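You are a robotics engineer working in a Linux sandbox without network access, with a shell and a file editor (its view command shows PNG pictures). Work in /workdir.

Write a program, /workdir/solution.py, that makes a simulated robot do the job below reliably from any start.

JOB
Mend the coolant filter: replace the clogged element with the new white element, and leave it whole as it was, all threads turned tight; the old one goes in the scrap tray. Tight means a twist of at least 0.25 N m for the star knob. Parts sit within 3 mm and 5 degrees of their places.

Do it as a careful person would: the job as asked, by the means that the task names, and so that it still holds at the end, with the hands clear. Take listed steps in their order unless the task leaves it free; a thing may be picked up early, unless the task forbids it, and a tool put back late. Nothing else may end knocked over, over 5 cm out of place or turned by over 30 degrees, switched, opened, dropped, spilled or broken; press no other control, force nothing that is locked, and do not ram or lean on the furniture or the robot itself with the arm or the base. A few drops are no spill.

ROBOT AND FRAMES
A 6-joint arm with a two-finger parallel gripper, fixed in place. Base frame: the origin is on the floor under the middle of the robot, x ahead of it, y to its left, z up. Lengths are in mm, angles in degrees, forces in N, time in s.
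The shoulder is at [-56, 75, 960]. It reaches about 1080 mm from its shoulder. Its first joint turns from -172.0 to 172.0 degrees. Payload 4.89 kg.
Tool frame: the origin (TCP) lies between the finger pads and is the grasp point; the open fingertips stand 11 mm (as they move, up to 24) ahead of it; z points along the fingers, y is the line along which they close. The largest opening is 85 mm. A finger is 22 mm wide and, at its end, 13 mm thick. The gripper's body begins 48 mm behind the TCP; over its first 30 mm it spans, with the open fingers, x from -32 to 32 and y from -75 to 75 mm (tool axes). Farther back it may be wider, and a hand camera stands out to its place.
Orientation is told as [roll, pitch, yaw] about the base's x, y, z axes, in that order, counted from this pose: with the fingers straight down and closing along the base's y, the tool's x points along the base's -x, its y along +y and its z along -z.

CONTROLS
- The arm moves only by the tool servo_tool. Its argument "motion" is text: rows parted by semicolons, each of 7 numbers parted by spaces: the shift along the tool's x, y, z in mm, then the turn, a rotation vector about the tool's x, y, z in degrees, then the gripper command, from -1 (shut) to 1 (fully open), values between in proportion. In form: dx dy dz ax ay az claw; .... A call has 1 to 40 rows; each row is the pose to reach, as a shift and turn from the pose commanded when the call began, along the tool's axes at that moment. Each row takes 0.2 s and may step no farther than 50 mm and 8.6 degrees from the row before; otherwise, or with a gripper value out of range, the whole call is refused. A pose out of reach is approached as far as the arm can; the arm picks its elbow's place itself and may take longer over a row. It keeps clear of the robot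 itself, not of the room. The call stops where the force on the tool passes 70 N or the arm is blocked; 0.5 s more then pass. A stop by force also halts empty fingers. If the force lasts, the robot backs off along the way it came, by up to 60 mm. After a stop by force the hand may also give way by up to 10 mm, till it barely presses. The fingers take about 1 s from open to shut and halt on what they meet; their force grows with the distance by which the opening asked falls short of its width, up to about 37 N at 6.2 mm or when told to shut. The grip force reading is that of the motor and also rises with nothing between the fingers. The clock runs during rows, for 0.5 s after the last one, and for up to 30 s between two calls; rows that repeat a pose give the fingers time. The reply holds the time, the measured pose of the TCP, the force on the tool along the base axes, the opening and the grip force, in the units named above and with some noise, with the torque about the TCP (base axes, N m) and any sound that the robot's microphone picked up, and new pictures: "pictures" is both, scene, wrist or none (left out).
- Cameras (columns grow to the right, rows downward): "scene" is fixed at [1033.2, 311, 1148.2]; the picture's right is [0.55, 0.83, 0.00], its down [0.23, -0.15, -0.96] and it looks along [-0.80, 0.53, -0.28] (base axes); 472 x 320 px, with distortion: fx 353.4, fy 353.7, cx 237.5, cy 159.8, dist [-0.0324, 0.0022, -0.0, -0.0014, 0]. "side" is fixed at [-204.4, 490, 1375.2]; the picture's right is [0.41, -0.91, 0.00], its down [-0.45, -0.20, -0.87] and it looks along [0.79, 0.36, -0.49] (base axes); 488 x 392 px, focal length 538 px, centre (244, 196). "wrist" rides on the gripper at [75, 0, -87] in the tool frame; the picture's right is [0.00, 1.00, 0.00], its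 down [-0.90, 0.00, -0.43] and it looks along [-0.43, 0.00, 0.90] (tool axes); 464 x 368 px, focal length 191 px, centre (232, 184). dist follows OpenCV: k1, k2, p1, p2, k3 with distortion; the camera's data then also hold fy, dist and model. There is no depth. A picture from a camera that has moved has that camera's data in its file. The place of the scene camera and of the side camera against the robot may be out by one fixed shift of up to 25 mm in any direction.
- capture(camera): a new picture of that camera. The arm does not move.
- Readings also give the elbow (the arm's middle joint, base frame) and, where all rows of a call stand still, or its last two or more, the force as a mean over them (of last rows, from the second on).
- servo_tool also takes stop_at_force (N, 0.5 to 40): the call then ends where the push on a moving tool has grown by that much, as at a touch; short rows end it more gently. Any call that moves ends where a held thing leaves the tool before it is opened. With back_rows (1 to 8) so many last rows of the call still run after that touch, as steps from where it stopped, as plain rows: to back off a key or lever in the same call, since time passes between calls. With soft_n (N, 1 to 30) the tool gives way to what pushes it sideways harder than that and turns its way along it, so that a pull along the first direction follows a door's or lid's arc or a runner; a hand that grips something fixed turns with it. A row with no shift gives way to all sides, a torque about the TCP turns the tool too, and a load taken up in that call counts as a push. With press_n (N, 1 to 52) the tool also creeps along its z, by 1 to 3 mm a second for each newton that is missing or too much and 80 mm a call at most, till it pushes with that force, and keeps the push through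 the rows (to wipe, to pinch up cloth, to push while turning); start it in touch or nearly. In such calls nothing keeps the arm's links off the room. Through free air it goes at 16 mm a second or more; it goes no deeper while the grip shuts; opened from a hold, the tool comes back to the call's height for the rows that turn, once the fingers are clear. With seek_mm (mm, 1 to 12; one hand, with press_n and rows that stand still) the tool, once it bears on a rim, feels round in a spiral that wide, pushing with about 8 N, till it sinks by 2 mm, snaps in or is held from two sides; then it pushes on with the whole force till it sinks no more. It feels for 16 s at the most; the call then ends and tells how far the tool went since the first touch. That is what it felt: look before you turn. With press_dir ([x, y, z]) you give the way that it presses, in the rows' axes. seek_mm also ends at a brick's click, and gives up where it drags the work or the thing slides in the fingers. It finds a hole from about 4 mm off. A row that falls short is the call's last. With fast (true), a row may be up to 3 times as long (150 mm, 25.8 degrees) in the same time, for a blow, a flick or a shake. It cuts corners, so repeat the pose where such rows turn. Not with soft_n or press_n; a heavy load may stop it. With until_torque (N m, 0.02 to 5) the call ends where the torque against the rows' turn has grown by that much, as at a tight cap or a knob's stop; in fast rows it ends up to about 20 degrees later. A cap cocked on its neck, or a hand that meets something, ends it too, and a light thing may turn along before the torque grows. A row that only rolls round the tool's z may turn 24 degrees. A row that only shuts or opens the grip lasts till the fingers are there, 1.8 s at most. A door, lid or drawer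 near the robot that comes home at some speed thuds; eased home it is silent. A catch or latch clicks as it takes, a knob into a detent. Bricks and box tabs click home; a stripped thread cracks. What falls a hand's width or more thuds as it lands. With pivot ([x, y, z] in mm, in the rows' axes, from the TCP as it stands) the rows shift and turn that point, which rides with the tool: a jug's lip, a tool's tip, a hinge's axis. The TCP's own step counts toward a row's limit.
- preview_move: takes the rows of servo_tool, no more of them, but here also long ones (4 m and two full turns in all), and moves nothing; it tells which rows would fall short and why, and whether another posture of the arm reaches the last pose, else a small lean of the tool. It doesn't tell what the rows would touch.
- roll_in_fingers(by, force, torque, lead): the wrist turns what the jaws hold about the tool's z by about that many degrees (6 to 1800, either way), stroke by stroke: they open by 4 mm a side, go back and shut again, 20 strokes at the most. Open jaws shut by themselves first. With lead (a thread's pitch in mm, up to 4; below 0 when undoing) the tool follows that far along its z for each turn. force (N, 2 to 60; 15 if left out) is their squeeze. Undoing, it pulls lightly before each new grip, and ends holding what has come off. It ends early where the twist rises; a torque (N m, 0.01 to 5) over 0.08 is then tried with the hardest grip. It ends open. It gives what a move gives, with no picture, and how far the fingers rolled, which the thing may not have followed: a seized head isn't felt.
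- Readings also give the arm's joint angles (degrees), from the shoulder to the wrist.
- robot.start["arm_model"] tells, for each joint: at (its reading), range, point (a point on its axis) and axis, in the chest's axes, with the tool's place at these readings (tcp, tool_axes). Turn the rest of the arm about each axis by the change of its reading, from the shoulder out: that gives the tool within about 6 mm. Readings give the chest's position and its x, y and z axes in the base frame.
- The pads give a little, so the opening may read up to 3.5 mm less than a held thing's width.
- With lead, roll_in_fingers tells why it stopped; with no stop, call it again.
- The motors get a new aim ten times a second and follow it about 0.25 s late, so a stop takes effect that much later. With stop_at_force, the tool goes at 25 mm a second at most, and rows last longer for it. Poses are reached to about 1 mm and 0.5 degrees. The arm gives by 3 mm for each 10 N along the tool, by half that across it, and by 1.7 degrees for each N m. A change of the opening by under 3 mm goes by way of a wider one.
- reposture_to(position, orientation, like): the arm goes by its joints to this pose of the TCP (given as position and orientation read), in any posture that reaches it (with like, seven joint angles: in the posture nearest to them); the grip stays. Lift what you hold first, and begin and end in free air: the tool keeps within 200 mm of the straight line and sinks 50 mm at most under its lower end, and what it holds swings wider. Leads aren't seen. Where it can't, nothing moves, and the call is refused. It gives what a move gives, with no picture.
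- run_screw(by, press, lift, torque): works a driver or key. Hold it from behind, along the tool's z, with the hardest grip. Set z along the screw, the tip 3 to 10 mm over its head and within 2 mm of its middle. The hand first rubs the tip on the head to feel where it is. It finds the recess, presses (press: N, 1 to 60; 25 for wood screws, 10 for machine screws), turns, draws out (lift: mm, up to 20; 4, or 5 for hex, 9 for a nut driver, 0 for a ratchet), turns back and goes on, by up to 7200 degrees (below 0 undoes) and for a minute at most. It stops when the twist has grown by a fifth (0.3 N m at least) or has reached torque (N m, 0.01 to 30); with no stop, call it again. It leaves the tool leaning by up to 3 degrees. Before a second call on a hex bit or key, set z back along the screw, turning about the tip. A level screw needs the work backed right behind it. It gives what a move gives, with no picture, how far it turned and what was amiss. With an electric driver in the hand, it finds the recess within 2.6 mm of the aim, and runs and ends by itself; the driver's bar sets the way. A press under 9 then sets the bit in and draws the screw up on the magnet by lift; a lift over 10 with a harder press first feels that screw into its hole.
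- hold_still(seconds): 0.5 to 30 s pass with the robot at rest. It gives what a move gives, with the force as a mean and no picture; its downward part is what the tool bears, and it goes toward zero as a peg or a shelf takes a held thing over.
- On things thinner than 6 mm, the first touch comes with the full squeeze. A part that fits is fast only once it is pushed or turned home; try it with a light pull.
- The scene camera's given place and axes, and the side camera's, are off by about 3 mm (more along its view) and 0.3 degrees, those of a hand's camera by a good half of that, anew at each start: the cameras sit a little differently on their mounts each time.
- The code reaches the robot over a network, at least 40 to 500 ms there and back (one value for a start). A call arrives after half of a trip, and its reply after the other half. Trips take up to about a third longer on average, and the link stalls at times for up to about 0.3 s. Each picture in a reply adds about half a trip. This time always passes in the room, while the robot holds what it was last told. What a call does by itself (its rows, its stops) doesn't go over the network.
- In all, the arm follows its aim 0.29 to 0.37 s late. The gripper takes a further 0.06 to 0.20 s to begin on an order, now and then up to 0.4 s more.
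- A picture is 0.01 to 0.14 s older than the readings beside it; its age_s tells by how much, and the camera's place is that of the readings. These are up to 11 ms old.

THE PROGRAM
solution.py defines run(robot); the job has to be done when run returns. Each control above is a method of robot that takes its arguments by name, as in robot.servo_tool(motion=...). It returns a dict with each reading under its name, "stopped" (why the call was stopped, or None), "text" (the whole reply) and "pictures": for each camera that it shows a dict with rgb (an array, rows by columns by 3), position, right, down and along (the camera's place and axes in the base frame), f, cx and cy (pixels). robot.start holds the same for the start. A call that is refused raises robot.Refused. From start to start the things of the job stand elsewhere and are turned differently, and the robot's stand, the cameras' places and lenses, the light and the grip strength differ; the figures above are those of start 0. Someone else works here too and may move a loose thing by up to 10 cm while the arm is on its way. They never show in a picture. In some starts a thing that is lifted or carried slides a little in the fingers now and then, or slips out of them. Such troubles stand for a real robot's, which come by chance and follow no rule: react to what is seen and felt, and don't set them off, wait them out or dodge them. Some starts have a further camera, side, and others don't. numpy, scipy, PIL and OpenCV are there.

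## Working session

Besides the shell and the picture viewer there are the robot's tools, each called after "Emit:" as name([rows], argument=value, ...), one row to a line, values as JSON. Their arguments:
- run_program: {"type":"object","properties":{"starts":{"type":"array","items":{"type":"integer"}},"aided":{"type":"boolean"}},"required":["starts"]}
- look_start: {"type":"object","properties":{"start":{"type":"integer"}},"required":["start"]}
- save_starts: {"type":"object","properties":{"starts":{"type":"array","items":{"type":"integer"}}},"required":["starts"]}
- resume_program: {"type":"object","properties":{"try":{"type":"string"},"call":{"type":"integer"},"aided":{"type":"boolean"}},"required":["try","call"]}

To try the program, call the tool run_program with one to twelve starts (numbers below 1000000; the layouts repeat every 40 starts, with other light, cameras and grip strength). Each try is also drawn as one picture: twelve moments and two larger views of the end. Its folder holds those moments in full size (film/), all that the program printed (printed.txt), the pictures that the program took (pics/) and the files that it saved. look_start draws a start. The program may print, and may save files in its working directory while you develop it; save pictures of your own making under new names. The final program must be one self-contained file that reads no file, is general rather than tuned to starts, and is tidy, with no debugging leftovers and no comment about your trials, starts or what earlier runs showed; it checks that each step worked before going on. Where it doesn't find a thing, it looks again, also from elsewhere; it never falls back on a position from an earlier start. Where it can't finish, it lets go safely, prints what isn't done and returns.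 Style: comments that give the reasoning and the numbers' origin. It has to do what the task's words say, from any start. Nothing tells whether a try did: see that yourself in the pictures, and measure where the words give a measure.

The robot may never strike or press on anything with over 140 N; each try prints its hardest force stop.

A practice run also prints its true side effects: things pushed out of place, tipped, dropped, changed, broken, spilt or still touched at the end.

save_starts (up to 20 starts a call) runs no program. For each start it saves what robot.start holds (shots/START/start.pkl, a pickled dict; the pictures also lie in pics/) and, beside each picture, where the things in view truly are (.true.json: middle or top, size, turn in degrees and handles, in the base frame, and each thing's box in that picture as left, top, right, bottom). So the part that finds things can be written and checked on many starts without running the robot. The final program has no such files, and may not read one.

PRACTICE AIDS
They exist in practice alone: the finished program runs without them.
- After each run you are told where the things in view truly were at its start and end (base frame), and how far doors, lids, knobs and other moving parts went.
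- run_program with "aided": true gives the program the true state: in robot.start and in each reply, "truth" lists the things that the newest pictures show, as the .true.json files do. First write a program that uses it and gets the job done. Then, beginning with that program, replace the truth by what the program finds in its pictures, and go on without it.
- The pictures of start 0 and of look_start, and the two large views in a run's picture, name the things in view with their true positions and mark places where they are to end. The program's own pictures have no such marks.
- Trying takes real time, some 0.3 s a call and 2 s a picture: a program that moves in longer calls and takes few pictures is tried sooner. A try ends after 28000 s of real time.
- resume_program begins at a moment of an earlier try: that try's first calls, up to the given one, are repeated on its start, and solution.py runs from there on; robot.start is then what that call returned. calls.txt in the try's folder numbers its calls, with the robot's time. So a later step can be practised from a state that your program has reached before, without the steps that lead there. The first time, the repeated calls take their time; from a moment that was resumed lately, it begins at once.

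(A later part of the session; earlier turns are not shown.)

Emit:
run_program(starts=[0,3,5,7,13,16,18,23,26,34,38,24], aided=true)

```text
start 0: the program ran to its end; ended at 59 s after 34 calls; force stops 2, the hardest at 81 N; side effects: none; picture: runs/011_start0/film.png
truly, at the start (base frame, mm): white element middle [422.0, 880.0, 776.0], turned 51.0 degrees; filter canister middle [380.0, 745.0, 827.0], turned 0.0 degrees; star knob middle [380.0, 745.0, 887.0], turned 0.0 degrees; filter scrap tray top [550.0, 755.0, 744.0], turned 0.0 degrees
truly, at the end (base frame, mm): white element middle [422.0, 880.0, 776.0], turned 51.0 degrees; filter canister middle [380.0, 746.0, 827.0], turned -22.0 degrees; star knob middle [380.0, 745.0, 888.0], turned -65.0 degrees; filter scrap tray top [550.0, 755.0, 744.0], turned 0.0 degrees; scrap tray middle [550.0, 755.0, 755.0], turned 0.0 degrees; red-ringed collet middle [225.0, 885.0, 760.0], turned -2.0 degrees; yellow-ringed collet middle [465.0, 945.0, 760.0], turned -2.0 degrees; black air tube middle [90.0, 757.0, 743.0]; black tube plug middle [109.0, 891.0, 747.0], turned 0.0 degrees
pull 33.2 [380.9, 745.0, 900.3] [0.5, 0.0, -179.6] F [-2.92, 2.95, -6.57] Mz 0.03 w 37.8 37.0 ["stopped in row 3: the force on the tool changed by as much as was asked; the commanded pose now lies on the 
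grip 34.7 [380.9, 745.0, 900.4] [0.5, 0.0, -179.6] F [-0.31, 0.13, -0.32] Mz 0.01 w 57.0 0.1 
turn 37.8 [380.5, 744.6, 900.7] [-0.3, -0.6, -59.6] F [-0.1, 0.0, -0.3] Mz 0.0 w 57.6 0.1 
grip 40.1 [380.4, 744.2, 901.0] [-0.3, -0.6, -59.5] F [-0.16, -0.05, 0.15] Mz -0.01 w 37.6 36.4 
turn 43.2 [379.3, 745.0, 901.8] [-0.2, 0.0, -179.8] F [-2.7, 0.6, 0.6] Mz -0.03 w 37.6 35.4 
pull 44.6 [379.3, 745.0, 901.8] [-0.1, 0.0, -179.6] F [-2.09, 0.67, -2.75] Mz 0.02 w 37.6 36.2 
go 45.7 [379.2, 745.4, 904.8] [1.0, -0.5, -179.6] F [1.1, 3.7, -42.1] Mz -0.02 w 38.1 36.9 
go 49.8 [380.4, 745.6, 906.8] [0.1, -0.1, 60.1] F [0.2, 10.6, -39.5] Mz 0.07 w 38.1 36.3 
SNAP knobheld [('white e', [422.0, 880.0, 776.0], 0), ('filter ', [380.0, 745.0, 827.0], 0), ('star kn', [380.0, 745.0, 888.0], 0), ('scrap t', [550.0, 755.0, 755.0], 0)]
go 51.5 [375.0, 736.8, 912.5] [-0.2, -1.0, 60.4] F [-3.6, -15.1, 3.5] Mz -0.09 w 38.1 36.9 ['stops so far: 1, the hardest at 81 N', 'stopped in row 3: the force on the tool passed its limit at 81 N (th
go 52.8 [346.0, 723.6, 895.9] [-1.8, -3.5, 59.6] F [0.1, -2.7, -0.5] Mz -0.02 w 8.4 2.0 ['stops so far: 2, the hardest at 81 N', 'stopped in row 4: the force on the tool passed its limit at 70 N (th
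SNAP knoblow [('white e', [422.0, 880.0, 776.0], 0), ('filter ', [380.0, 746.0, 827.0], 0), ('star kn', [380.0, 745.0, 888.0], 0), ('scrap t', [550.0, 755.0, 755.0], 0)]
LOST knob
go 54.2 [348.1, 726.8, 934.2] [-1.3, -3.3, 59.8] F [0.0, -0.1, 0.1] Mz 0.0 w 0.0 30.2 ['stops so far: 2, the hardest at 81 N']
SNAP lost [('white e', [422.0, 880.0, 776.0], 0), ('filter ', [380.0, 746.0, 827.0], 0), ('star kn', [380.0, 745.0, 888.0], 0), ('scrap t', [550.0, 755.0, 755.0], 0)]
grip 56.7 [348.1, 726.9, 934.4] [-1.3, -3.3, 59.8] F [0.08, -0.21, 0.01] Mz 0.01 w 85.2 0.1 ['stops so far: 2, the hardest at 81 N']
SNAP lost [('white e', [422.0, 880.0, 776.0], 0), ('filter ', [380.0, 746.0, 827.0], 0), ('star kn', [380.0, 745.0, 888.0], 0), ('scrap t', [550.0, 755.0, 755.0], 0)]
go 58.6 [367.0, 714.1, 1040.5] [0.0, -0.3, 66.6] F [0.0, -0.1, -0.1] Mz 0.02 w 85.2 0.0 ['stops so far: 2, the hardest at 81 N']
SNAP lost [('white e', [422.0, 880.0, 776.0], 0), ('filter ', [380.0, 746.0, 827.0], 0), ('star kn', [380.0, 745.0, 888.0], 0), ('scrap t', [550.0, 755.0, 755.0], 0)]

start 3: the program ran to its end; ended at 67 s after 44 calls; force stops 3, the hardest at 88 N; side effects: none; picture: runs/011_start3/film.png
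truly, at the start (base frame, mm): white element middle [629.0, -242.0, 776.0], turned -113.0 degrees; filter canister middle [695.0, -380.0, 827.0], turned -90.0 degrees; star knob middle [695.0, -380.0, 887.0], turned -90.0 degrees; filter scrap tray top [705.0, -550.0, 744.0], turned -90.0 degrees
truly, at the end (base frame, mm): white element middle [629.0, -242.0, 776.0], turned -113.0 degrees; filter canister middle [695.0, -380.0, 827.0], turned 40.0 degrees; star knob middle [695.0, -380.0, 888.0], turned 83.0 degrees; filter scrap tray top [705.0, -550.0, 744.0], turned -90.0 degrees; scrap tray middle [705.0, -550.0, 755.0], turned -90.0 degrees; red-ringed collet middle [835.0, -225.0, 760.0], turned -92.0 degrees; yellow-ringed collet middle [895.0, -465.0, 760.0], turned -92.0 degrees; black air tube middle [707.0, -90.0, 743.0]; black tube plug middle [841.0, -109.0, 747.0], turned -90.0 degrees; filter leaflet middle [1041.0, -435.0, 873.0], turned -94.0 degrees; black tube plug middle [841.0, -71.0, 747.0], turned -90.0 degrees
.8] F [0.4, 0.3, 0.0] Mz -0.02 w 85.3 0.1 ['stops so far: 2, the hardest at 88 N']
SNAP canpre [('white e', [629.0, -242.0, 776.0], 0), ('filter ', [695.0, -380.0, 827.0], 0), ('star kn', [695.0, -380.0, 887.0], 0), ('scrap t', [705.0, -550.0, 755.0], 0)]
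go 52.5 [695.0, -379.8, 857.1] [-0.1, -0.1, -30.8] F [0.9, -1.0, -0.2] Mz 0.03 w 85.3 0.0 ['stops so far: 2, the hardest at 88 N']
grip 55.2 [694.9, -379.8, 857.2] [-0.1, -0.2, -30.8] F [-0.12, 0.01, 0.08] Mz 0.02 w 55.9 27.1 ['stops so far: 2, the hardest at 88 N']
SNAP canseat [('white e', [629.0, -242.0, 776.0], 0), ('filter ', [695.0, -380.0, 827.0], 0), ('star kn', [695.0, -380.0, 887.0], 0), ('scrap t', [705.0, -550.0, 755.0], 0)]
go 56.9 [694.9, -379.2, 866.1] [-0.1, 0.1, -30.9] F [0.0, -0.4, -5.7] Mz -0.01 w 55.9 26.6 ['stops so far: 3, the hardest at 88 N', 'stopped in row 4: the force on the tool passed its limit at 70 N (th
SNAP canheld [('white e', [629.0, -242.0, 776.0], 0), ('filter ', [695.0, -379.0, 827.0], 0), ('star kn', [695.0, -380.0, 887.0], 0), ('scrap t', [705.0, -550.0, 755.0], 0)]
go 58.5 [731.9, -388.5, 869.1] [-0.7, -0.6, -29.5] F [17.7, -18.7, -0.7] Mz 0.47 w 31.5 5.0 ['stops so far: 3, the hardest at 88 N', 'stopped in row 3: the held thing left the tool; the commanded pose i
go 60.4 [838.9, -328.6, 837.8] [-0.8, -0.3, -30.1] F [0.6, -1.0, -1.2] Mz 0.0 w 0.2 19.5 ['stops so far: 3, the hardest at 88 N']
SNAP canlow [('white e', [629.0, -242.0, 776.0], 0), ('filter ', [695.0, -380.0, 827.0], 0), ('star kn', [695.0, -380.0, 888.0], 0), ('scrap t', [705.0, -550.0, 755.0], 0)]
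LOST can
go 61.8 [840.5, -327.9, 877.5] [-0.8, -0.3, -30.1] F [-0.4, -0.2, 0.5] Mz -0.02 w 0.2 19.9 ['stops so far: 3, the hardest at 88 N']
SNAP lost [('white e', [629.0, -242.0, 776.0], 0), ('filter ', [695.0, -380.0, 827.0], 0), ('star kn', [695.0, -380.0, 888.0], 0), ('scrap t', [705.0, -550.0, 755.0], 0)]
grip 64.3 [840.6, -327.9, 878.0] [-0.7, -0.3, -30.1] F [-0.08, 0.04, -0.09] Mz 0.0 w 84.5 0.1 ['stops so far: 3, the hardest at 88 N']
SNAP lost [('white e', [629.0, -242.0, 776.0], 0), ('filter ', [695.0, -380.0, 827.0], 0), ('star kn', [695.0, -380.0, 888.0], 0), ('scrap t', [705.0, -550.0, 755.0], 0)]
go 66.9 [668.1, -364.4, 1037.4] [-0.2, -0.1, -31.1] F [0.0, 0.5, -0.4] Mz -0.01 w 84.5 0.0 ['stops so far: 3, the hardest at 88 N']
SNAP lost [('white e', [629.0, -242.0, 776.0], 0), ('filter ', [695.0, -380.0, 827.0], 0), ('star kn', [695.0, -380.0, 888.0], 0), ('scrap t', [705.0, -550.0, 755.0], 0)]

start 5: the program ran to its end; ended at 47 s after 29 calls; force stops 1, the hardest at 70 N; side effects: none; picture: runs/011_start5/film.png
truly, at the start (base frame, mm): white element middle [652.0, 137.0, 776.0], turned 2.0 degrees; filter canister middle [725.0, 188.0, 827.0], turned -45.0 degrees; star knob middle [725.0, 188.0, 887.0], turned -45.0 degrees; filter scrap tray top [852.0, 74.0, 744.0], turned -45.0 degrees; green air tube middle [481.0, 455.0, 743.0]; green tube plug middle [559.0, 560.0, 747.0], turned -45.0 degrees; black air tube middle [528.0, 401.0, 743.0]; green tube plug middle [585.0, 533.0, 747.0], turned -45.0 degrees; black tube plug middle [609.0, 509.0, 747.0], turned -45.0 degrees; black tube plug middle [636.0, 482.0, 747.0], turned -45.0 degrees
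truly, at the end (base frame, mm): white element middle [652.0, 137.0, 776.0], turned 2.0 degrees; filter canister middle [725.0, 188.0, 827.0], turned -45.0 degrees; star knob middle [725.0, 188.0, 887.0], turned 25.0 degrees; filter scrap tray top [852.0, 74.0, 744.0], turned -45.0 degrees; scrap tray middle [852.0, 74.0, 755.0], turned -45.0 degrees; red-ringed collet middle [714.0, 396.0, 760.0], turned -47.0 degrees; yellow-ringed collet middle [926.0, 269.0, 760.0], turned -47.0 degrees; black air tube middle [528.0, 401.0, 743.0]; black tube plug middle [636.0, 482.0, 747.0], turned -45.0 degrees; black tube plug middle [609.0, 509.0, 747.0], turned -45.0 degrees
0.3, 0.4, -23.1] F [1.4, -0.3, -1.2] Mz -0.03 w 57.1 0.1 
go 25.6 [725.3, 187.1, 924.7] [-0.3, -0.3, -105.2] F [0.4, -0.7, -0.3] Mz 0.01 w 57.1 0.1 
SNAP knobpre [('white e', [652.0, 137.0, 776.0], 0), ('filter ', [725.0, 188.0, 827.0], 0), ('star kn', [725.0, 188.0, 887.0], 0), ('scrap t', [852.0, 74.0, 755.0], 0)]
go 26.9 [724.3, 187.1, 900.5] [0.1, 0.3, -104.7] F [0.2, 0.1, -0.9] Mz 0.02 w 57.1 0.2 
grip 28.9 [724.7, 187.0, 900.9] [0.2, 0.3, -104.7] F [2.5, -0.22, 0.25] Mz 0.0 w 38.2 35.6 
turn 31.9 [724.7, 187.8, 901.9] [0.2, 0.2, 135.2] F [-5.0, -2.2, 3.7] Mz -0.06 w 38.2 35.8 
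pull 33.3 [724.7, 187.8, 901.9] [0.2, 0.2, 135.4] F [0.11, -2.46, -1.45] Mz 0.0 w 38.2 34.9 
go 34.3 [723.9, 188.1, 906.9] [0.4, -0.4, 135.5] F [13.4, 1.4, -43.4] Mz 0.03 w 38.2 35.9 
go 38.3 [725.2, 187.9, 909.1] [-0.3, -0.4, 15.1] F [11.8, -2.6, -38.7] Mz 0.05 w 38.2 35.0 
SNAP knobheld [('white e', [652.0, 137.0, 776.0], 0), ('filter ', [725.0, 188.0, 827.0], 0), ('star kn', [725.0, 188.0, 887.0], 0), ('scrap t', [852.0, 74.0, 755.0], 0)]
go 40.1 [709.6, 185.0, 918.8] [-1.6, -2.1, 14.1] F [4.2, -5.4, -2.5] Mz -0.13 w 38.3 35.6 ['stops so far: 1, the hardest at 70 N', 'stopped in row 3: the force on the tool passed its limit at 70 N (th
go 41.4 [668.7, 204.6, 881.3] [-2.0, -2.5, 14.3] F [0.7, -0.4, 1.2] Mz -0.04 w 0.0 10.8 ['stops so far: 1, the hardest at 70 N', 'stopped in row 4: the held thing left the tool; the commanded pose i
SNAP knoblow [('white e', [652.0, 137.0, 776.0], 0), ('filter ', [725.0, 188.0, 827.0], 0), ('star kn', [725.0, 188.0, 887.0], 0), ('scrap t', [852.0, 74.0, 755.0], 0)]
LOST knob
go 42.6 [671.1, 203.2, 922.0] [-2.0, -2.6, 14.2] F [0.2, -0.2, 0.5] Mz 0.0 w 0.0 29.0 ['stops so far: 1, the hardest at 70 N']
SNAP lost [('white e', [652.0, 137.0, 776.0], 0), ('filter ', [725.0, 188.0, 827.0], 0), ('star kn', [725.0, 188.0, 887.0], 0), ('scrap t', [852.0, 74.0, 755.0], 0)]
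grip 45.0 [671.1, 203.3, 921.8] [-2.0, -2.5, 14.2] F [-0.1, 0.04, -0.04] Mz 0.0 w 84.8 0.1 ['stops so far: 1, the hardest at 70 N']
SNAP lost [('white e', [652.0, 137.0, 776.0], 0), ('filter ', [725.0, 188.0, 827.0], 0), ('star kn', [725.0, 188.0, 887.0], 0), ('scrap t', [852.0, 74.0, 755.0], 0)]
go 47.0 [694.1, 179.5, 1038.5] [0.1, -0.3, 15.7] F [-0.2, -0.3, 0.6] Mz 0.0 w 84.8 0.1 ['stops so far: 1, the hardest at 70 N']
SNAP lost [('white e', [652.0, 137.0, 776.0], 0), ('filter ', [725.0, 188.0, 827.0], 0), ('star kn', [725.0, 188.0, 887.0], 0), ('scrap t', [852.0, 74.0, 755.0], 0)]

start 7: the program ran to its end; ended at 46 s after 29 calls; force stops 2, the hardest at 96 N; side effects: none; picture: runs/011_start7/film.png
truly, at the start (base frame, mm): white element middle [271.0, -620.0, 776.0], turned -175.0 degrees; filter canister middle [223.0, -760.0, 827.0], turned -135.0 degrees; star knob middle [223.0, -760.0, 887.0], turned -135.0 degrees; filter scrap tray top [110.0, -887.0, 744.0], turned -135.0 degrees; green air tube middle [491.0, -516.0, 743.0]; black air tube middle [436.0, -563.0, 743.0]
truly, at the end (base frame, mm): white element middle [271.0, -620.0, 776.0], turned -175.0 degrees; filter canister middle [223.0, -760.0, 827.0], turned -158.0 degrees; star knob middle [223.0, -760.0, 887.0], turned -151.0 degrees; filter scrap tray top [110.0, -887.0, 744.0], turned -135.0 degrees; scrap tray middle [110.0, -887.0, 755.0], turned -135.0 degrees; red-ringed collet middle [431.0, -750.0, 760.0], turned -137.0 degrees; yellow-ringed collet middle [304.0, -962.0, 760.0], turned -137.0 degrees; black air tube middle [436.0, -563.0, 743.0]; black tube plug middle [518.0, -672.0, 747.0], turned -135.0 degrees; filter leaflet middle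 [517.0, -976.0, 873.0], turned -134.0 degrees; black tube plug middle [544.0, -645.0, 747.0], turned -135.0 degrees
w 57.2 0.0 
go 25.5 [222.5, -760.0, 925.3] [-0.1, 0.1, 164.9] F [0.5, 0.6, 0.3] Mz 0.0 w 57.2 0.0 
SNAP knobpre [('white e', [271.0, -620.0, 776.0], 0), ('filter ', [223.0, -760.0, 827.0], 0), ('star kn', [223.0, -760.0, 887.0], 0), ('scrap t', [110.0, -887.0, 755.0], 0)]
go 26.6 [222.5, -759.9, 901.2] [-0.1, 0.1, 165.0] F [0.2, 0.2, 0.2] Mz 0.01 w 57.2 0.1 
grip 28.2 [222.5, -760.1, 901.2] [0.0, 0.1, 165.0] F [-0.01, 0.01, 0.24] Mz 0.0 w 37.5 35.0 
turn 31.2 [222.8, -760.2, 902.2] [0.0, 0.0, 44.9] F [-0.1, 0.0, 0.5] Mz -0.07 w 37.5 34.7 
pull 32.5 [222.8, -760.2, 902.2] [0.0, 0.0, 45.0] F [-0.17, 0.12, -2.13] Mz -0.02 w 37.5 34.9 
go 33.5 [223.2, -759.8, 906.1] [0.5, -0.5, 45.0] F [-2.2, -5.9, -41.7] Mz 0.0 w 38.2 34.4 
go 37.5 [222.9, -760.6, 906.3] [0.1, -0.3, -75.0] F [-0.8, -11.4, -42.5] Mz 0.1 w 38.2 34.7 
SNAP knobheld [('white e', [271.0, -620.0, 776.0], 0), ('filter ', [223.0, -760.0, 827.0], 0), ('star kn', [223.0, -760.0, 887.0], 0), ('scrap t', [110.0, -887.0, 755.0], 0)]
go 39.0 [222.9, -759.8, 906.9] [-0.7, -1.1, -74.2] F [-2.5, -7.4, -4.8] Mz -0.03 w 38.2 35.0 ['stops so far: 1, the hardest at 77 N', 'stopped in row 3: the force on the tool passed its limit at 77 N (th
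go 40.4 [229.8, -729.9, 897.7] [-3.3, -0.7, -76.8] F [-4.4, 49.0, 0.4] Mz -0.46 w 0.8 10.5 ['stops so far: 2, the hardest at 96 N', 'stopped in row 3: the force on the tool passed its limit at 96 N (th
SNAP knoblow [('white e', [271.0, -620.0, 776.0], 0), ('filter ', [223.0, -760.0, 827.0], 0), ('star kn', [223.0, -760.0, 887.0], 0), ('scrap t', [110.0, -887.0, 755.0], 0)]
LOST knob
go 41.5 [233.1, -729.8, 935.7] [-4.3, -1.1, -77.3] F [-0.5, 0.1, -0.4] Mz -0.03 w 0.0 28.4 ['stops so far: 2, the hardest at 96 N']
SNAP lost [('white e', [271.0, -620.0, 776.0], 0), ('filter ', [223.0, -760.0, 827.0], 0), ('star kn', [223.0, -760.0, 887.0], 0), ('scrap t', [110.0, -887.0, 755.0], 0)]
grip 43.8 [233.3, -729.7, 935.9] [-4.3, -1.2, -77.2] F [-0.08, -0.01, 0.17] Mz 0.0 w 85.2 0.2 ['stops so far: 2, the hardest at 96 N']
SNAP lost [('white e', [271.0, -620.0, 776.0], 0), ('filter ', [223.0, -760.0, 827.0], 0), ('star kn', [223.0, -760.0, 887.0], 0), ('scrap t', [110.0, -887.0, 755.0], 0)]
go 45.5 [215.3, -730.3, 1038.6] [0.1, -0.2, -77.8] F [0.4, -0.1, -0.9] Mz 0.01 w 85.2 0.1 ['stops so far: 2, the hardest at 96 N']
SNAP lost [('white e', [271.0, -620.0, 776.0], 0), ('filter ', [223.0, -760.0, 827.0], 0), ('star kn', [223.0, -760.0, 887.0], 0), ('scrap t', [110.0, -887.0, 755.0], 0)]

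start 13: the program ran to its end; ended at 44 s after 27 calls; force stops 0; side effects: none; picture: runs/011_start13/film.png
truly, at the start (base frame, mm): white element middle [387.0, 609.0, 776.0], turned -45.0 degrees; filter canister middle [380.0, 695.0, 827.0], turned 0.0 degrees; star knob middle [380.0, 695.0, 887.0], turned 0.0 degrees; filter scrap tray top [550.0, 705.0, 744.0], turned 0.0 degrees
truly, at the end (base frame, mm): white element middle [387.0, 609.0, 776.0], turned -45.0 degrees; filter canister middle [380.0, 695.0, 827.0], turned 0.0 degrees; star knob middle [380.0, 695.0, 887.0], turned 120.0 degrees; filter scrap tray top [550.0, 705.0, 744.0], turned 0.0 degrees; scrap tray middle [550.0, 705.0, 755.0], turned 0.0 degrees; red-ringed collet middle [225.0, 835.0, 760.0], turned -2.0 degrees; yellow-ringed collet middle [465.0, 895.0, 760.0], turned -2.0 degrees; black air tube middle [90.0, 707.0, 743.0]; black tube plug middle [109.0, 841.0, 747.0], turned 0.0 degrees; black tube plug middle [71.0, 841.0, 747.0], turned 0.0 degrees
10.4] F [-0.8, -1.3, 0.8] Mz 0.02 w 85.1 0.0 
SNAP cal [('white e', [387.0, 609.0, 776.0], 0), ('filter ', [380.0, 695.0, 827.0], 0), ('star kn', [380.0, 695.0, 887.0], 0), ('scrap t', [550.0, 705.0, 755.0], 0)]
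go 16.7 [358.5, 690.6, 954.4] [0.1, -0.1, -170.0] F [0.4, 0.0, -0.3] Mz 0.02 w 85.1 0.0 
SNAP cal [('white e', [387.0, 609.0, 776.0], 0), ('filter ', [380.0, 695.0, 827.0], 0), ('star kn', [380.0, 695.0, 887.0], 0), ('scrap t', [550.0, 705.0, 755.0], 0)]
go 21.6 [372.2, 693.4, 934.9] [-0.1, -0.1, 28.7] F [-1.1, 0.1, 0.1] Mz 0.0 w 57.2 0.1 
go 24.8 [378.8, 695.0, 924.9] [0.1, -0.3, -59.8] F [-0.7, -0.2, 0.0] Mz -0.03 w 57.2 0.0 
SNAP knobpre [('white e', [387.0, 609.0, 776.0], 0), ('filter ', [380.0, 695.0, 827.0], 0), ('star kn', [380.0, 695.0, 887.0], 0), ('scrap t', [550.0, 705.0, 755.0], 0)]
go 25.9 [379.9, 695.6, 899.9] [0.0, 0.2, -60.2] F [0.0, 0.5, -0.2] Mz 0.01 w 57.2 0.1 
grip 27.5 [379.8, 695.6, 899.9] [0.0, 0.3, -60.2] F [-0.02, 0.33, 0.25] Mz -0.04 w 38.1 32.3 
turn 30.7 [380.7, 694.8, 901.2] [0.0, 0.2, 179.8] F [0.5, -2.8, -0.7] Mz -0.03 w 38.1 31.8 
pull 32.1 [380.7, 694.8, 901.2] [0.0, 0.1, -180.0] F [0.72, -2.74, -2.15] Mz -0.04 w 38.1 31.7 
go 33.4 [380.1, 694.9, 907.8] [1.0, -0.5, -180.0] F [6.7, 10.9, -62.0] Mz -0.02 w 38.1 31.8 
go 37.4 [380.6, 695.2, 920.4] [0.4, -0.8, 60.1] F [3.9, 4.6, -39.1] Mz 0.09 w 38.1 31.8 
SNAP knobheld [('white e', [387.0, 609.0, 776.0], 0), ('filter ', [380.0, 695.0, 827.0], 0), ('star kn', [380.0, 695.0, 887.0], 0), ('scrap t', [550.0, 705.0, 755.0], 0)]
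go 39.0 [344.9, 680.0, 942.7] [0.2, -1.7, 61.2] F [-0.7, 0.0, 0.2] Mz -0.01 w 0.0 17.3 ['stopped in row 3: the held thing left the tool; the commanded pose is now the measured one']
LOST knob
go 40.0 [348.0, 680.3, 983.3] [0.2, -1.8, 60.9] F [-0.4, 0.3, 0.5] Mz -0.03 w 0.0 17.2 
SNAP lost [('white e', [387.0, 609.0, 776.0], 0), ('filter ', [380.0, 695.0, 827.0], 0), ('star kn', [380.0, 695.0, 887.0], 0), ('scrap t', [550.0, 705.0, 755.0], 0)]
grip 42.3 [347.9, 680.3, 983.3] [0.2, -1.7, 60.9] F [-0.04, 0.0, -0.07] Mz -0.03 w 85.1 0.0 
SNAP lost [('white e', [387.0, 609.0, 776.0], 0), ('filter ', [380.0, 695.0, 827.0], 0), ('star kn', [380.0, 695.0, 887.0], 0), ('scrap t', [550.0, 705.0, 755.0], 0)]
go 43.8 [367.2, 666.3, 1038.2] [-0.3, 0.1, 65.3] F [-0.3, -0.4, -0.3] Mz 0.01 w 85.1 0.1 
SNAP lost [('white e', [387.0, 609.0, 776.0], 0), ('filter ', [380.0, 695.0, 827.0], 0), ('star kn', [380.0, 695.0, 887.0], 0), ('scrap t', [550.0, 705.0, 755.0], 0)]

start 16: the program ran to its end; ended at 69 s after 34 calls; force stops 1, the hardest at 70 N; side effects: none; picture: runs/011_start16/film.png
truly, at the start (base frame, mm): white element middle [845.0, 71.0, 776.0], turned 102.0 degrees; filter canister middle [866.0, 187.0, 827.0], turned -45.0 degrees; star knob middle [866.0, 187.0, 887.0], turned -45.0 degrees; filter scrap tray top [993.0, 74.0, 744.0], turned -45.0 degrees; green air tube middle [622.0, 455.0, 743.0]; black air tube middle [669.0, 401.0, 743.0]
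truly, at the end (base frame, mm): white element middle [845.0, 71.0, 776.0], turned 102.0 degrees; filter canister middle [866.0, 187.0, 827.0], turned -64.0 degrees; star knob middle [866.0, 187.0, 888.0], turned -126.0 degrees; filter scrap tray top [993.0, 74.0, 744.0], turned -45.0 degrees; scrap tray middle [993.0, 74.0, 755.0], turned -45.0 degrees; red-ringed collet middle [856.0, 396.0, 760.0], turned -47.0 degrees; yellow-ringed collet middle [1068.0, 269.0, 760.0], turned -47.0 degrees; black air tube middle [669.0, 401.0, 743.0]; black tube plug middle [778.0, 482.0, 747.0], turned -45.0 degrees; filter leaflet middle [1124.0, 448.0, 873.0], turned -38.0 degrees; black tube plug middle [751.0, 509.0, 747.0], turned -45.0 degrees
w 37.8 39.0 
pull 38.6 [865.7, 188.0, 902.5] [0.3, -0.1, 135.7] F [5.73, 5.16, 1.17] Mz 0.03 w 37.8 38.5 ["stopped in row 3: the force on the tool changed by as much as was asked; the commanded pose now lies on the 
grip 40.2 [865.6, 188.0, 902.5] [0.3, -0.1, 135.7] F [-0.03, 0.26, 0.37] Mz 0.03 w 57.6 0.0 
turn 43.5 [865.4, 187.2, 902.6] [-0.3, -0.2, -104.4] F [0.0, 0.5, 0.1] Mz -0.02 w 57.3 0.1 
grip 45.4 [866.3, 187.2, 903.4] [-0.1, -0.1, -104.4] F [2.22, -0.58, 0.96] Mz -0.01 w 38.0 38.7 
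turn 48.6 [866.0, 187.4, 904.2] [-0.1, -0.1, 135.6] F [-0.6, -0.1, 2.7] Mz -0.02 w 38.0 38.5 
pull 50.3 [866.0, 187.4, 904.3] [-0.1, -0.1, 135.5] F [0.41, -0.42, -1.8] Mz 0.02 w 38.0 38.8 
go 51.7 [866.1, 187.4, 904.5] [0.4, -0.4, 135.4] F [11.7, 1.0, -47.1] Mz 0.01 w 38.0 39.0 
go 56.0 [866.7, 187.4, 905.1] [0.2, 0.4, 15.4] F [9.2, -0.2, -47.3] Mz 0.04 w 38.0 38.7 
SNAP knobheld [('white e', [845.0, 71.0, 776.0], 0), ('filter ', [866.0, 187.0, 827.0], 0), ('star kn', [866.0, 187.0, 888.0], 0), ('scrap t', [993.0, 74.0, 755.0], 0)]
go 58.3 [863.9, 186.9, 908.1] [-0.2, -1.0, 14.9] F [7.5, -0.1, -4.8] Mz -0.03 w 38.0 39.0 ['stops so far: 1, the hardest at 70 N', 'stopped in row 2: the force on the tool passed its limit at 70 N (th
go 60.0 [806.7, 207.7, 873.0] [-0.3, -0.8, 15.0] F [-0.6, 0.9, 1.5] Mz -0.03 w 0.1 31.3 ['stops so far: 1, the hardest at 70 N', 'stopped in row 4: the held thing left the tool; the commanded pose i
SNAP knoblow [('white e', [845.0, 71.0, 776.0], 0), ('filter ', [866.0, 187.0, 827.0], 0), ('star kn', [866.0, 187.0, 888.0], 0), ('scrap t', [993.0, 74.0, 755.0], 0)]
LOST knob
go 62.0 [807.5, 205.5, 912.8] [-0.4, -0.8, 14.8] F [-0.8, -0.1, 0.4] Mz -0.02 w 0.1 31.6 ['stops so far: 1, the hardest at 70 N']
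SNAP lost [('white e', [845.0, 71.0, 776.0], 0), ('filter ', [866.0, 187.0, 827.0], 0), ('star kn', [866.0, 187.0, 888.0], 0), ('scrap t', [993.0, 74.0, 755.0], 0)]
grip 65.2 [807.6, 205.6, 912.9] [-0.4, -0.7, 14.8] F [-0.05, -0.17, 0.16] Mz 0.0 w 84.8 0.2 ['stops so far: 1, the hardest at 70 N']
SNAP lost [('white e', [845.0, 71.0, 776.0], 0), ('filter ', [866.0, 187.0, 827.0], 0), ('star kn', [866.0, 187.0, 888.0], 0), ('scrap t', [993.0, 74.0, 755.0], 0)]
go 67.9 [836.2, 178.5, 1038.0] [0.1, -0.2, 13.1] F [0.1, 0.3, 0.0] Mz -0.02 w 84.8 0.0 ['stops so far: 1, the hardest at 70 N']
SNAP lost [('white e', [845.0, 71.0, 776.0], 0), ('filter ', [866.0, 187.0, 827.0], 0), ('star kn', [866.0, 187.0, 888.0], 0), ('scrap t', [993.0, 74.0, 755.0], 0)]

start 18: the program ran to its end; ended at 43 s after 29 calls; force stops 2, the hardest at 70 N; side effects: none; picture: runs/011_start18/film.png
truly, at the start (base frame, mm): white element middle [480.0, 597.0, 776.0], turned -110.0 degrees; filter canister middle [530.0, 695.0, 827.0], turned 0.0 degrees; star knob middle [530.0, 695.0, 887.0], turned 0.0 degrees; filter scrap tray top [700.0, 705.0, 744.0], turned 0.0 degrees
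truly, at the end (base frame, mm): white element middle [480.0, 597.0, 776.0], turned -110.0 degrees; filter canister middle [531.0, 695.0, 827.0], turned 3.0 degrees; star knob middle [530.0, 695.0, 887.0], turned 42.0 degrees; filter scrap tray top [700.0, 705.0, 744.0], turned 0.0 degrees; scrap tray middle [700.0, 705.0, 755.0], turned 0.0 degrees; red-ringed collet middle [375.0, 835.0, 760.0], turned -2.0 degrees; yellow-ringed collet middle [615.0, 895.0, 760.0], turned -2.0 degrees; black air tube middle [240.0, 707.0, 743.0]; black tube plug middle [259.0, 841.0, 747.0], turned 0.0 degrees; black tube plug middle [221.0, 841.0, 747.0], turned 0.0 degrees
2] F [-0.3, -0.6, -0.1] Mz 0.04 w 57.4 0.0 
go 23.9 [529.3, 695.3, 924.6] [-0.2, 0.0, -59.8] F [0.7, -0.3, -0.6] Mz 0.03 w 57.4 0.1 
SNAP knobpre [('white e', [480.0, 597.0, 776.0], 0), ('filter ', [530.0, 695.0, 827.0], 0), ('star kn', [530.0, 695.0, 887.0], 0), ('scrap t', [700.0, 705.0, 755.0], 0)]
go 25.0 [528.2, 696.2, 900.7] [0.2, -0.3, -60.1] F [0.7, -1.0, -0.5] Mz -0.01 w 57.4 0.0 
grip 26.4 [529.1, 696.4, 901.7] [0.4, -0.2, -60.1] F [1.41, 1.48, 0.77] Mz -0.03 w 38.3 41.0 
turn 29.3 [532.0, 694.9, 902.5] [0.4, -0.1, 180.0] F [3.5, 3.7, 2.4] Mz -0.04 w 37.8 40.7 
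pull 30.5 [531.9, 695.0, 902.5] [0.5, 0.0, -179.8] F [2.68, 1.54, -0.91] Mz 0.05 w 37.8 40.3 
go 31.4 [531.9, 695.0, 902.6] [0.6, -0.2, -179.8] F [7.6, 5.6, -46.3] Mz -0.01 w 37.8 40.9 
go 35.2 [529.4, 693.6, 903.7] [0.1, 0.4, 59.9] F [2.0, -2.2, -48.1] Mz 0.05 w 37.8 41.0 
SNAP knobheld [('white e', [480.0, 597.0, 776.0], 0), ('filter ', [530.0, 695.0, 827.0], 0), ('star kn', [530.0, 695.0, 887.0], 0), ('scrap t', [700.0, 705.0, 755.0], 0)]
go 36.7 [528.0, 691.4, 907.7] [-0.4, -0.7, 61.5] F [2.7, 0.2, -7.2] Mz -0.02 w 37.8 41.0 ['stops so far: 1, the hardest at 70 N', 'stopped in row 3: the force on the tool passed its limit at 70 N (th
go 37.8 [497.9, 678.1, 898.9] [-1.4, -2.9, 60.4] F [-2.6, -2.3, 2.4] Mz -0.05 w 0.0 33.2 ['stops so far: 2, the hardest at 70 N', 'stopped in row 4: the force on the tool passed its limit at 70 N (th
SNAP knoblow [('white e', [480.0, 597.0, 776.0], 0), ('filter ', [531.0, 695.0, 827.0], 0), ('star kn', [530.0, 695.0, 887.0], 0), ('scrap t', [700.0, 705.0, 755.0], 0)]
LOST knob
go 38.8 [497.6, 677.1, 935.5] [-1.5, -2.7, 60.4] F [-0.7, -0.2, -0.6] Mz 0.01 w 0.0 33.1 ['stops so far: 2, the hardest at 70 N']
SNAP lost [('white e', [480.0, 597.0, 776.0], 0), ('filter ', [531.0, 695.0, 827.0], 0), ('star kn', [530.0, 695.0, 887.0], 0), ('scrap t', [700.0, 705.0, 755.0], 0)]
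grip 41.0 [497.3, 677.5, 936.0] [-1.5, -2.7, 60.4] F [-0.18, -0.01, -0.14] Mz -0.05 w 85.1 0.0 ['stops so far: 2, the hardest at 70 N']
SNAP lost [('white e', [480.0, 597.0, 776.0], 0), ('filter ', [531.0, 695.0, 827.0], 0), ('star kn', [530.0, 695.0, 887.0], 0), ('scrap t', [700.0, 705.0, 755.0], 0)]
go 42.5 [511.4, 670.9, 1041.0] [-0.1, 0.1, 56.3] F [0.3, 0.7, -0.1] Mz -0.01 w 85.1 0.2 ['stops so far: 2, the hardest at 70 N']
SNAP lost [('white e', [480.0, 597.0, 776.0], 0), ('filter ', [531.0, 695.0, 827.0], 0), ('star kn', [530.0, 695.0, 887.0], 0), ('scrap t', [700.0, 705.0, 755.0], 0)]

start 23: the program ran to its end; ended at 55 s after 29 calls; force stops 1, the hardest at 71 N; side effects: none; picture: runs/011_start23/film.png
truly, at the start (base frame, mm): white element middle [713.0, -596.0, 776.0], turned -75.0 degrees; filter canister middle [645.0, -530.0, 827.0], turned -90.0 degrees; star knob middle [645.0, -530.0, 887.0], turned -90.0 degrees; filter scrap tray top [655.0, -700.0, 744.0], turned -90.0 degrees; black air tube middle [657.0, -240.0, 743.0]
truly, at the end (base frame, mm): white element middle [713.0, -596.0, 776.0], turned -75.0 degrees; filter canister middle [645.0, -529.0, 827.0], turned -96.0 degrees; star knob middle [645.0, -530.0, 887.0], turned -28.0 degrees; filter scrap tray top [655.0, -700.0, 744.0], turned -90.0 degrees; red-ringed collet middle [785.0, -375.0, 760.0], turned -92.0 degrees; scrap tray middle [655.0, -700.0, 755.0], turned -90.0 degrees; yellow-ringed collet middle [845.0, -615.0, 760.0], turned -92.0 degrees; black air tube middle [657.0, -240.0, 743.0]; black tube plug middle [791.0, -259.0, 747.0], turned -90.0 degrees; black tube plug middle [791.0, -221.0, 747.0], turned -90.0 degrees
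w 56.7 0.0 
go 27.9 [644.6, -528.8, 925.0] [0.0, 0.0, -149.9] F [0.5, -0.2, -1.0] Mz 0.0 w 56.7 0.1 
SNAP knobpre [('white e', [713.0, -596.0, 776.0], 0), ('filter ', [645.0, -530.0, 827.0], 0), ('star kn', [645.0, -530.0, 887.0], 0), ('scrap t', [655.0, -700.0, 755.0], 0)]
go 29.8 [645.3, -530.3, 900.8] [0.0, 0.0, -149.9] F [-0.3, -0.9, 0.1] Mz 0.0 w 56.7 0.0 
grip 32.3 [645.0, -529.8, 900.8] [-0.1, 0.0, -149.9] F [-0.12, 0.23, 0.26] Mz 0.03 w 37.6 37.7 
turn 35.5 [645.0, -530.0, 901.8] [-0.1, 0.0, 89.9] F [0.4, -0.1, 2.5] Mz -0.02 w 37.6 37.7 
pull 37.2 [645.0, -530.0, 901.8] [-0.1, 0.0, 90.0] F [-2.53, 1.88, -0.72] Mz -0.02 w 37.6 37.9 
go 38.4 [645.0, -530.1, 901.9] [0.3, -0.4, 89.9] F [2.8, -4.3, -51.0] Mz -0.05 w 37.6 37.2 
go 42.7 [645.1, -530.2, 901.9] [0.2, 0.1, -29.5] F [3.8, -5.8, -50.6] Mz 0.06 w 37.6 37.5 
SNAP knobheld [('white e', [713.0, -596.0, 776.0], 0), ('filter ', [645.0, -530.0, 827.0], 0), ('star kn', [645.0, -530.0, 887.0], 0), ('scrap t', [655.0, -700.0, 755.0], 0)]
go 45.0 [642.0, -527.9, 905.4] [-0.2, -1.2, -30.0] F [4.7, -6.4, -6.5] Mz -0.04 w 38.1 37.9 ['stops so far: 1, the hardest at 71 N', 'stopped in row 3: the force on the tool passed its limit at 71 N (th
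go 46.6 [619.2, -478.0, 883.3] [-1.6, -3.5, -30.1] F [0.9, 0.4, -0.2] Mz 0.0 w 0.3 1.2 ['stops so far: 1, the hardest at 71 N', 'stopped in row 4: the held thing left the tool; the commanded pose i
SNAP knoblow [('white e', [713.0, -596.0, 776.0], 0), ('filter ', [645.0, -529.0, 827.0], 0), ('star kn', [645.0, -530.0, 887.0], 0), ('scrap t', [655.0, -700.0, 755.0], 0)]
LOST knob
go 48.4 [619.7, -479.4, 922.9] [-1.7, -3.6, -30.1] F [-0.1, 0.3, -0.4] Mz 0.0 w 0.0 28.1 ['stops so far: 1, the hardest at 71 N']
SNAP lost [('white e', [713.0, -596.0, 776.0], 0), ('filter ', [645.0, -529.0, 827.0], 0), ('star kn', [645.0, -530.0, 887.0], 0), ('scrap t', [655.0, -700.0, 755.0], 0)]
grip 51.4 [619.8, -479.5, 923.0] [-1.7, -3.6, -30.2] F [-0.05, -0.04, 0.0] Mz -0.01 w 84.7 0.1 ['stops so far: 1, the hardest at 71 N']
SNAP lost [('white e', [713.0, -596.0, 776.0], 0), ('filter ', [645.0, -529.0, 827.0], 0), ('star kn', [645.0, -530.0, 887.0], 0), ('scrap t', [655.0, -700.0, 755.0], 0)]
go 53.8 [621.1, -509.0, 1039.5] [0.1, -0.2, -42.1] F [0.7, 0.2, -0.2] Mz 0.01 w 84.7 0.1 ['stops so far: 1, the hardest at 71 N']
SNAP lost [('white e', [713.0, -596.0, 776.0], 0), ('filter ', [645.0, -529.0, 827.0], 0), ('star kn', [645.0, -530.0, 887.0], 0), ('scrap t', [655.0, -700.0, 755.0], 0)]

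start 26: the program ran to its end; ended at 51 s after 29 calls; force stops 2, the hardest at 70 N; side effects: none; picture: runs/011_start26/film.png
truly, at the start (base frame, mm): white element middle [392.0, 784.0, 776.0], turned 91.0 degrees; filter canister middle [380.0, 695.0, 827.0], turned 0.0 degrees; star knob middle [380.0, 695.0, 887.0], turned 0.0 degrees; filter scrap tray top [550.0, 705.0, 744.0], turned 0.0 degrees; brass valve middle [734.0, -25.0, 872.0], turned -130.0 degrees; brass valve lever middle [722.0, -40.0, 873.0], turned to 0.0 degrees (shut 0.0, open 90.0)
truly, at the end (base frame, mm): white element middle [392.0, 784.0, 776.0], turned 91.0 degrees; filter canister middle [380.0, 695.0, 827.0], turned 0.0 degrees; star knob middle [380.0, 695.0, 887.0], turned 69.0 degrees; filter scrap tray top [550.0, 705.0, 744.0], turned 0.0 degrees; scrap tray middle [550.0, 705.0, 755.0], turned 0.0 degrees; red-ringed collet middle [225.0, 835.0, 760.0], turned -2.0 degrees; yellow-ringed collet middle [465.0, 895.0, 760.0], turned -2.0 degrees; black air tube middle [90.0, 707.0, 743.0]; black tube plug middle [109.0, 841.0, 747.0], turned 0.0 degrees; filter leaflet middle [326.0, 1064.0, 873.0], turned -11.0 degrees; black tube plug middle [71.0, 841.0, 747.0], turned 0.0 degrees
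truly, parts that move: brass valve lever turns from 0 (shut) to 90 (open) degrees: 0 at the start, 0 to 0 on the way, 0 at the end
3, 28.9] F [-0.5, 0.0, 0.5] Mz 0.01 w 57.2 0.1 
go 27.4 [379.9, 694.2, 924.9] [-0.1, 0.4, -60.0] F [-0.2, -0.4, -0.5] Mz -0.02 w 57.2 0.0 
SNAP knobpre [('white e', [392.0, 784.0, 776.0], 0), ('filter ', [380.0, 695.0, 827.0], 0), ('star kn', [380.0, 695.0, 887.0], 0), ('scrap t', [550.0, 705.0, 755.0], 0)]
go 28.9 [379.6, 695.3, 900.5] [-0.3, -0.2, -60.0] F [-0.3, -0.6, -0.9] Mz -0.01 w 57.2 0.1 
grip 30.6 [379.8, 695.4, 900.8] [-0.2, -0.1, -60.0] F [0.36, 0.29, 0.39] Mz 0.0 w 37.5 36.8 
turn 33.7 [380.4, 695.0, 901.8] [-0.1, 0.1, -179.8] F [4.1, -1.7, 0.1] Mz -0.04 w 37.5 36.2 
pull 35.2 [380.4, 695.0, 901.8] [-0.2, 0.1, -179.7] F [0.8, -4.44, -1.58] Mz -0.07 w 37.5 36.6 
go 36.3 [379.9, 695.3, 906.6] [0.9, -0.2, -179.7] F [3.7, 4.2, -41.5] Mz -0.04 w 38.3 37.2 
go 40.4 [380.1, 695.2, 906.6] [0.3, 0.1, 60.2] F [5.0, 3.0, -40.6] Mz 0.06 w 38.3 37.3 
SNAP knobheld [('white e', [392.0, 784.0, 776.0], 0), ('filter ', [380.0, 695.0, 827.0], 0), ('star kn', [380.0, 695.0, 887.0], 0), ('scrap t', [550.0, 705.0, 755.0], 0)]
go 42.5 [375.3, 687.7, 912.1] [-1.0, -1.4, 60.3] F [3.7, 0.2, -0.7] Mz -0.07 w 38.3 36.7 ['stops so far: 1, the hardest at 70 N', 'stopped in row 3: the force on the tool passed its limit at 70 N (th
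go 43.9 [343.2, 672.7, 893.0] [-1.7, -2.6, 59.8] F [-0.8, 0.4, -1.5] Mz 0.01 w 0.0 30.4 ['stops so far: 2, the hardest at 70 N', 'stopped in row 3: the force on the tool passed its limit at 70 N (th
SNAP knoblow [('white e', [392.0, 784.0, 776.0], 0), ('filter ', [380.0, 695.0, 827.0], 0), ('star kn', [380.0, 695.0, 887.0], 0), ('scrap t', [550.0, 705.0, 755.0], 0)]
LOST knob
go 45.4 [343.6, 672.5, 934.0] [-1.6, -2.6, 59.7] F [1.0, 0.9, 0.2] Mz -0.01 w 0.0 29.8 ['stops so far: 2, the hardest at 70 N']
SNAP lost [('white e', [392.0, 784.0, 776.0], 0), ('filter ', [380.0, 695.0, 827.0], 0), ('star kn', [380.0, 695.0, 887.0], 0), ('scrap t', [550.0, 705.0, 755.0], 0)]
grip 48.2 [343.7, 672.6, 933.7] [-1.6, -2.6, 59.7] F [0.02, -0.07, 0.13] Mz 0.01 w 84.8 0.1 ['stops so far: 2, the hardest at 70 N']
SNAP lost [('white e', [392.0, 784.0, 776.0], 0), ('filter ', [380.0, 695.0, 827.0], 0), ('star kn', [380.0, 695.0, 887.0], 0), ('scrap t', [550.0, 705.0, 755.0], 0)]
go 50.4 [367.0, 665.5, 1038.8] [0.1, 0.0, 65.1] F [0.2, 0.8, 0.1] Mz 0.0 w 84.8 0.2 ['stops so far: 2, the hardest at 70 N']
SNAP lost [('white e', [392.0, 784.0, 776.0], 0), ('filter ', [380.0, 695.0, 827.0], 0), ('star kn', [380.0, 695.0, 887.0], 0), ('scrap t', [550.0, 705.0, 755.0], 0)]

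start 34: the program ran to its end; ended at 57 s after 32 calls; force stops 0; side effects: none; picture: runs/011_start34/film.png
truly, at the start (base frame, mm): white element middle [868.0, 391.0, 776.0], turned 75.0 degrees; filter canister middle [831.0, 294.0, 827.0], turned -45.0 degrees; star knob middle [831.0, 294.0, 887.0], turned -45.0 degrees; filter scrap tray top [958.0, 180.0, 744.0], turned -45.0 degrees
truly, at the end (base frame, mm): white element middle [868.0, 391.0, 776.0], turned 75.0 degrees; filter canister middle [831.0, 294.0, 827.0], turned -45.0 degrees; star knob middle [831.0, 294.0, 888.0], turned -56.0 degrees; filter scrap tray top [958.0, 180.0, 744.0], turned -45.0 degrees; scrap tray middle [958.0, 180.0, 755.0], turned -45.0 degrees; red-ringed collet middle [820.0, 502.0, 760.0], turned -47.0 degrees; yellow-ringed collet middle [1032.0, 375.0, 760.0], turned -47.0 degrees; black air tube middle [634.0, 507.0, 743.0]; black tube plug middle [742.0, 588.0, 747.0], turned -45.0 degrees
923.8] [-0.3, 0.0, -104.8] F [-1.2, 0.3, -0.2] Mz -0.03 w 57.2 0.1 
SNAP knobpre [('white e', [868.0, 391.0, 776.0], 0), ('filter ', [831.0, 294.0, 827.0], 0), ('star kn', [831.0, 294.0, 887.0], 0), ('scrap t', [958.0, 180.0, 755.0], 0)]
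go 27.7 [830.5, 294.2, 899.9] [0.2, -0.1, -105.3] F [0.3, 0.1, -0.4] Mz 0.04 w 57.2 0.0 
grip 29.3 [830.9, 294.1, 899.8] [0.3, -0.1, -105.3] F [1.02, -0.16, 0.42] Mz -0.02 w 37.9 35.7 
turn 32.4 [831.0, 293.2, 900.4] [0.3, -0.1, 134.8] F [-0.5, -2.5, -2.7] Mz 0.0 w 37.9 35.6 
pull 33.7 [831.0, 293.2, 900.4] [0.3, -0.1, 134.8] F [1.1, -0.81, -5.33] Mz 0.0 w 37.6 35.8 ["stopped in row 3: the force on the tool changed by as much as was asked; the commanded pose now lies on the 
grip 35.1 [831.1, 293.2, 900.5] [0.3, -0.1, 134.8] F [0.04, 0.03, -0.06] Mz -0.02 w 57.5 0.0 
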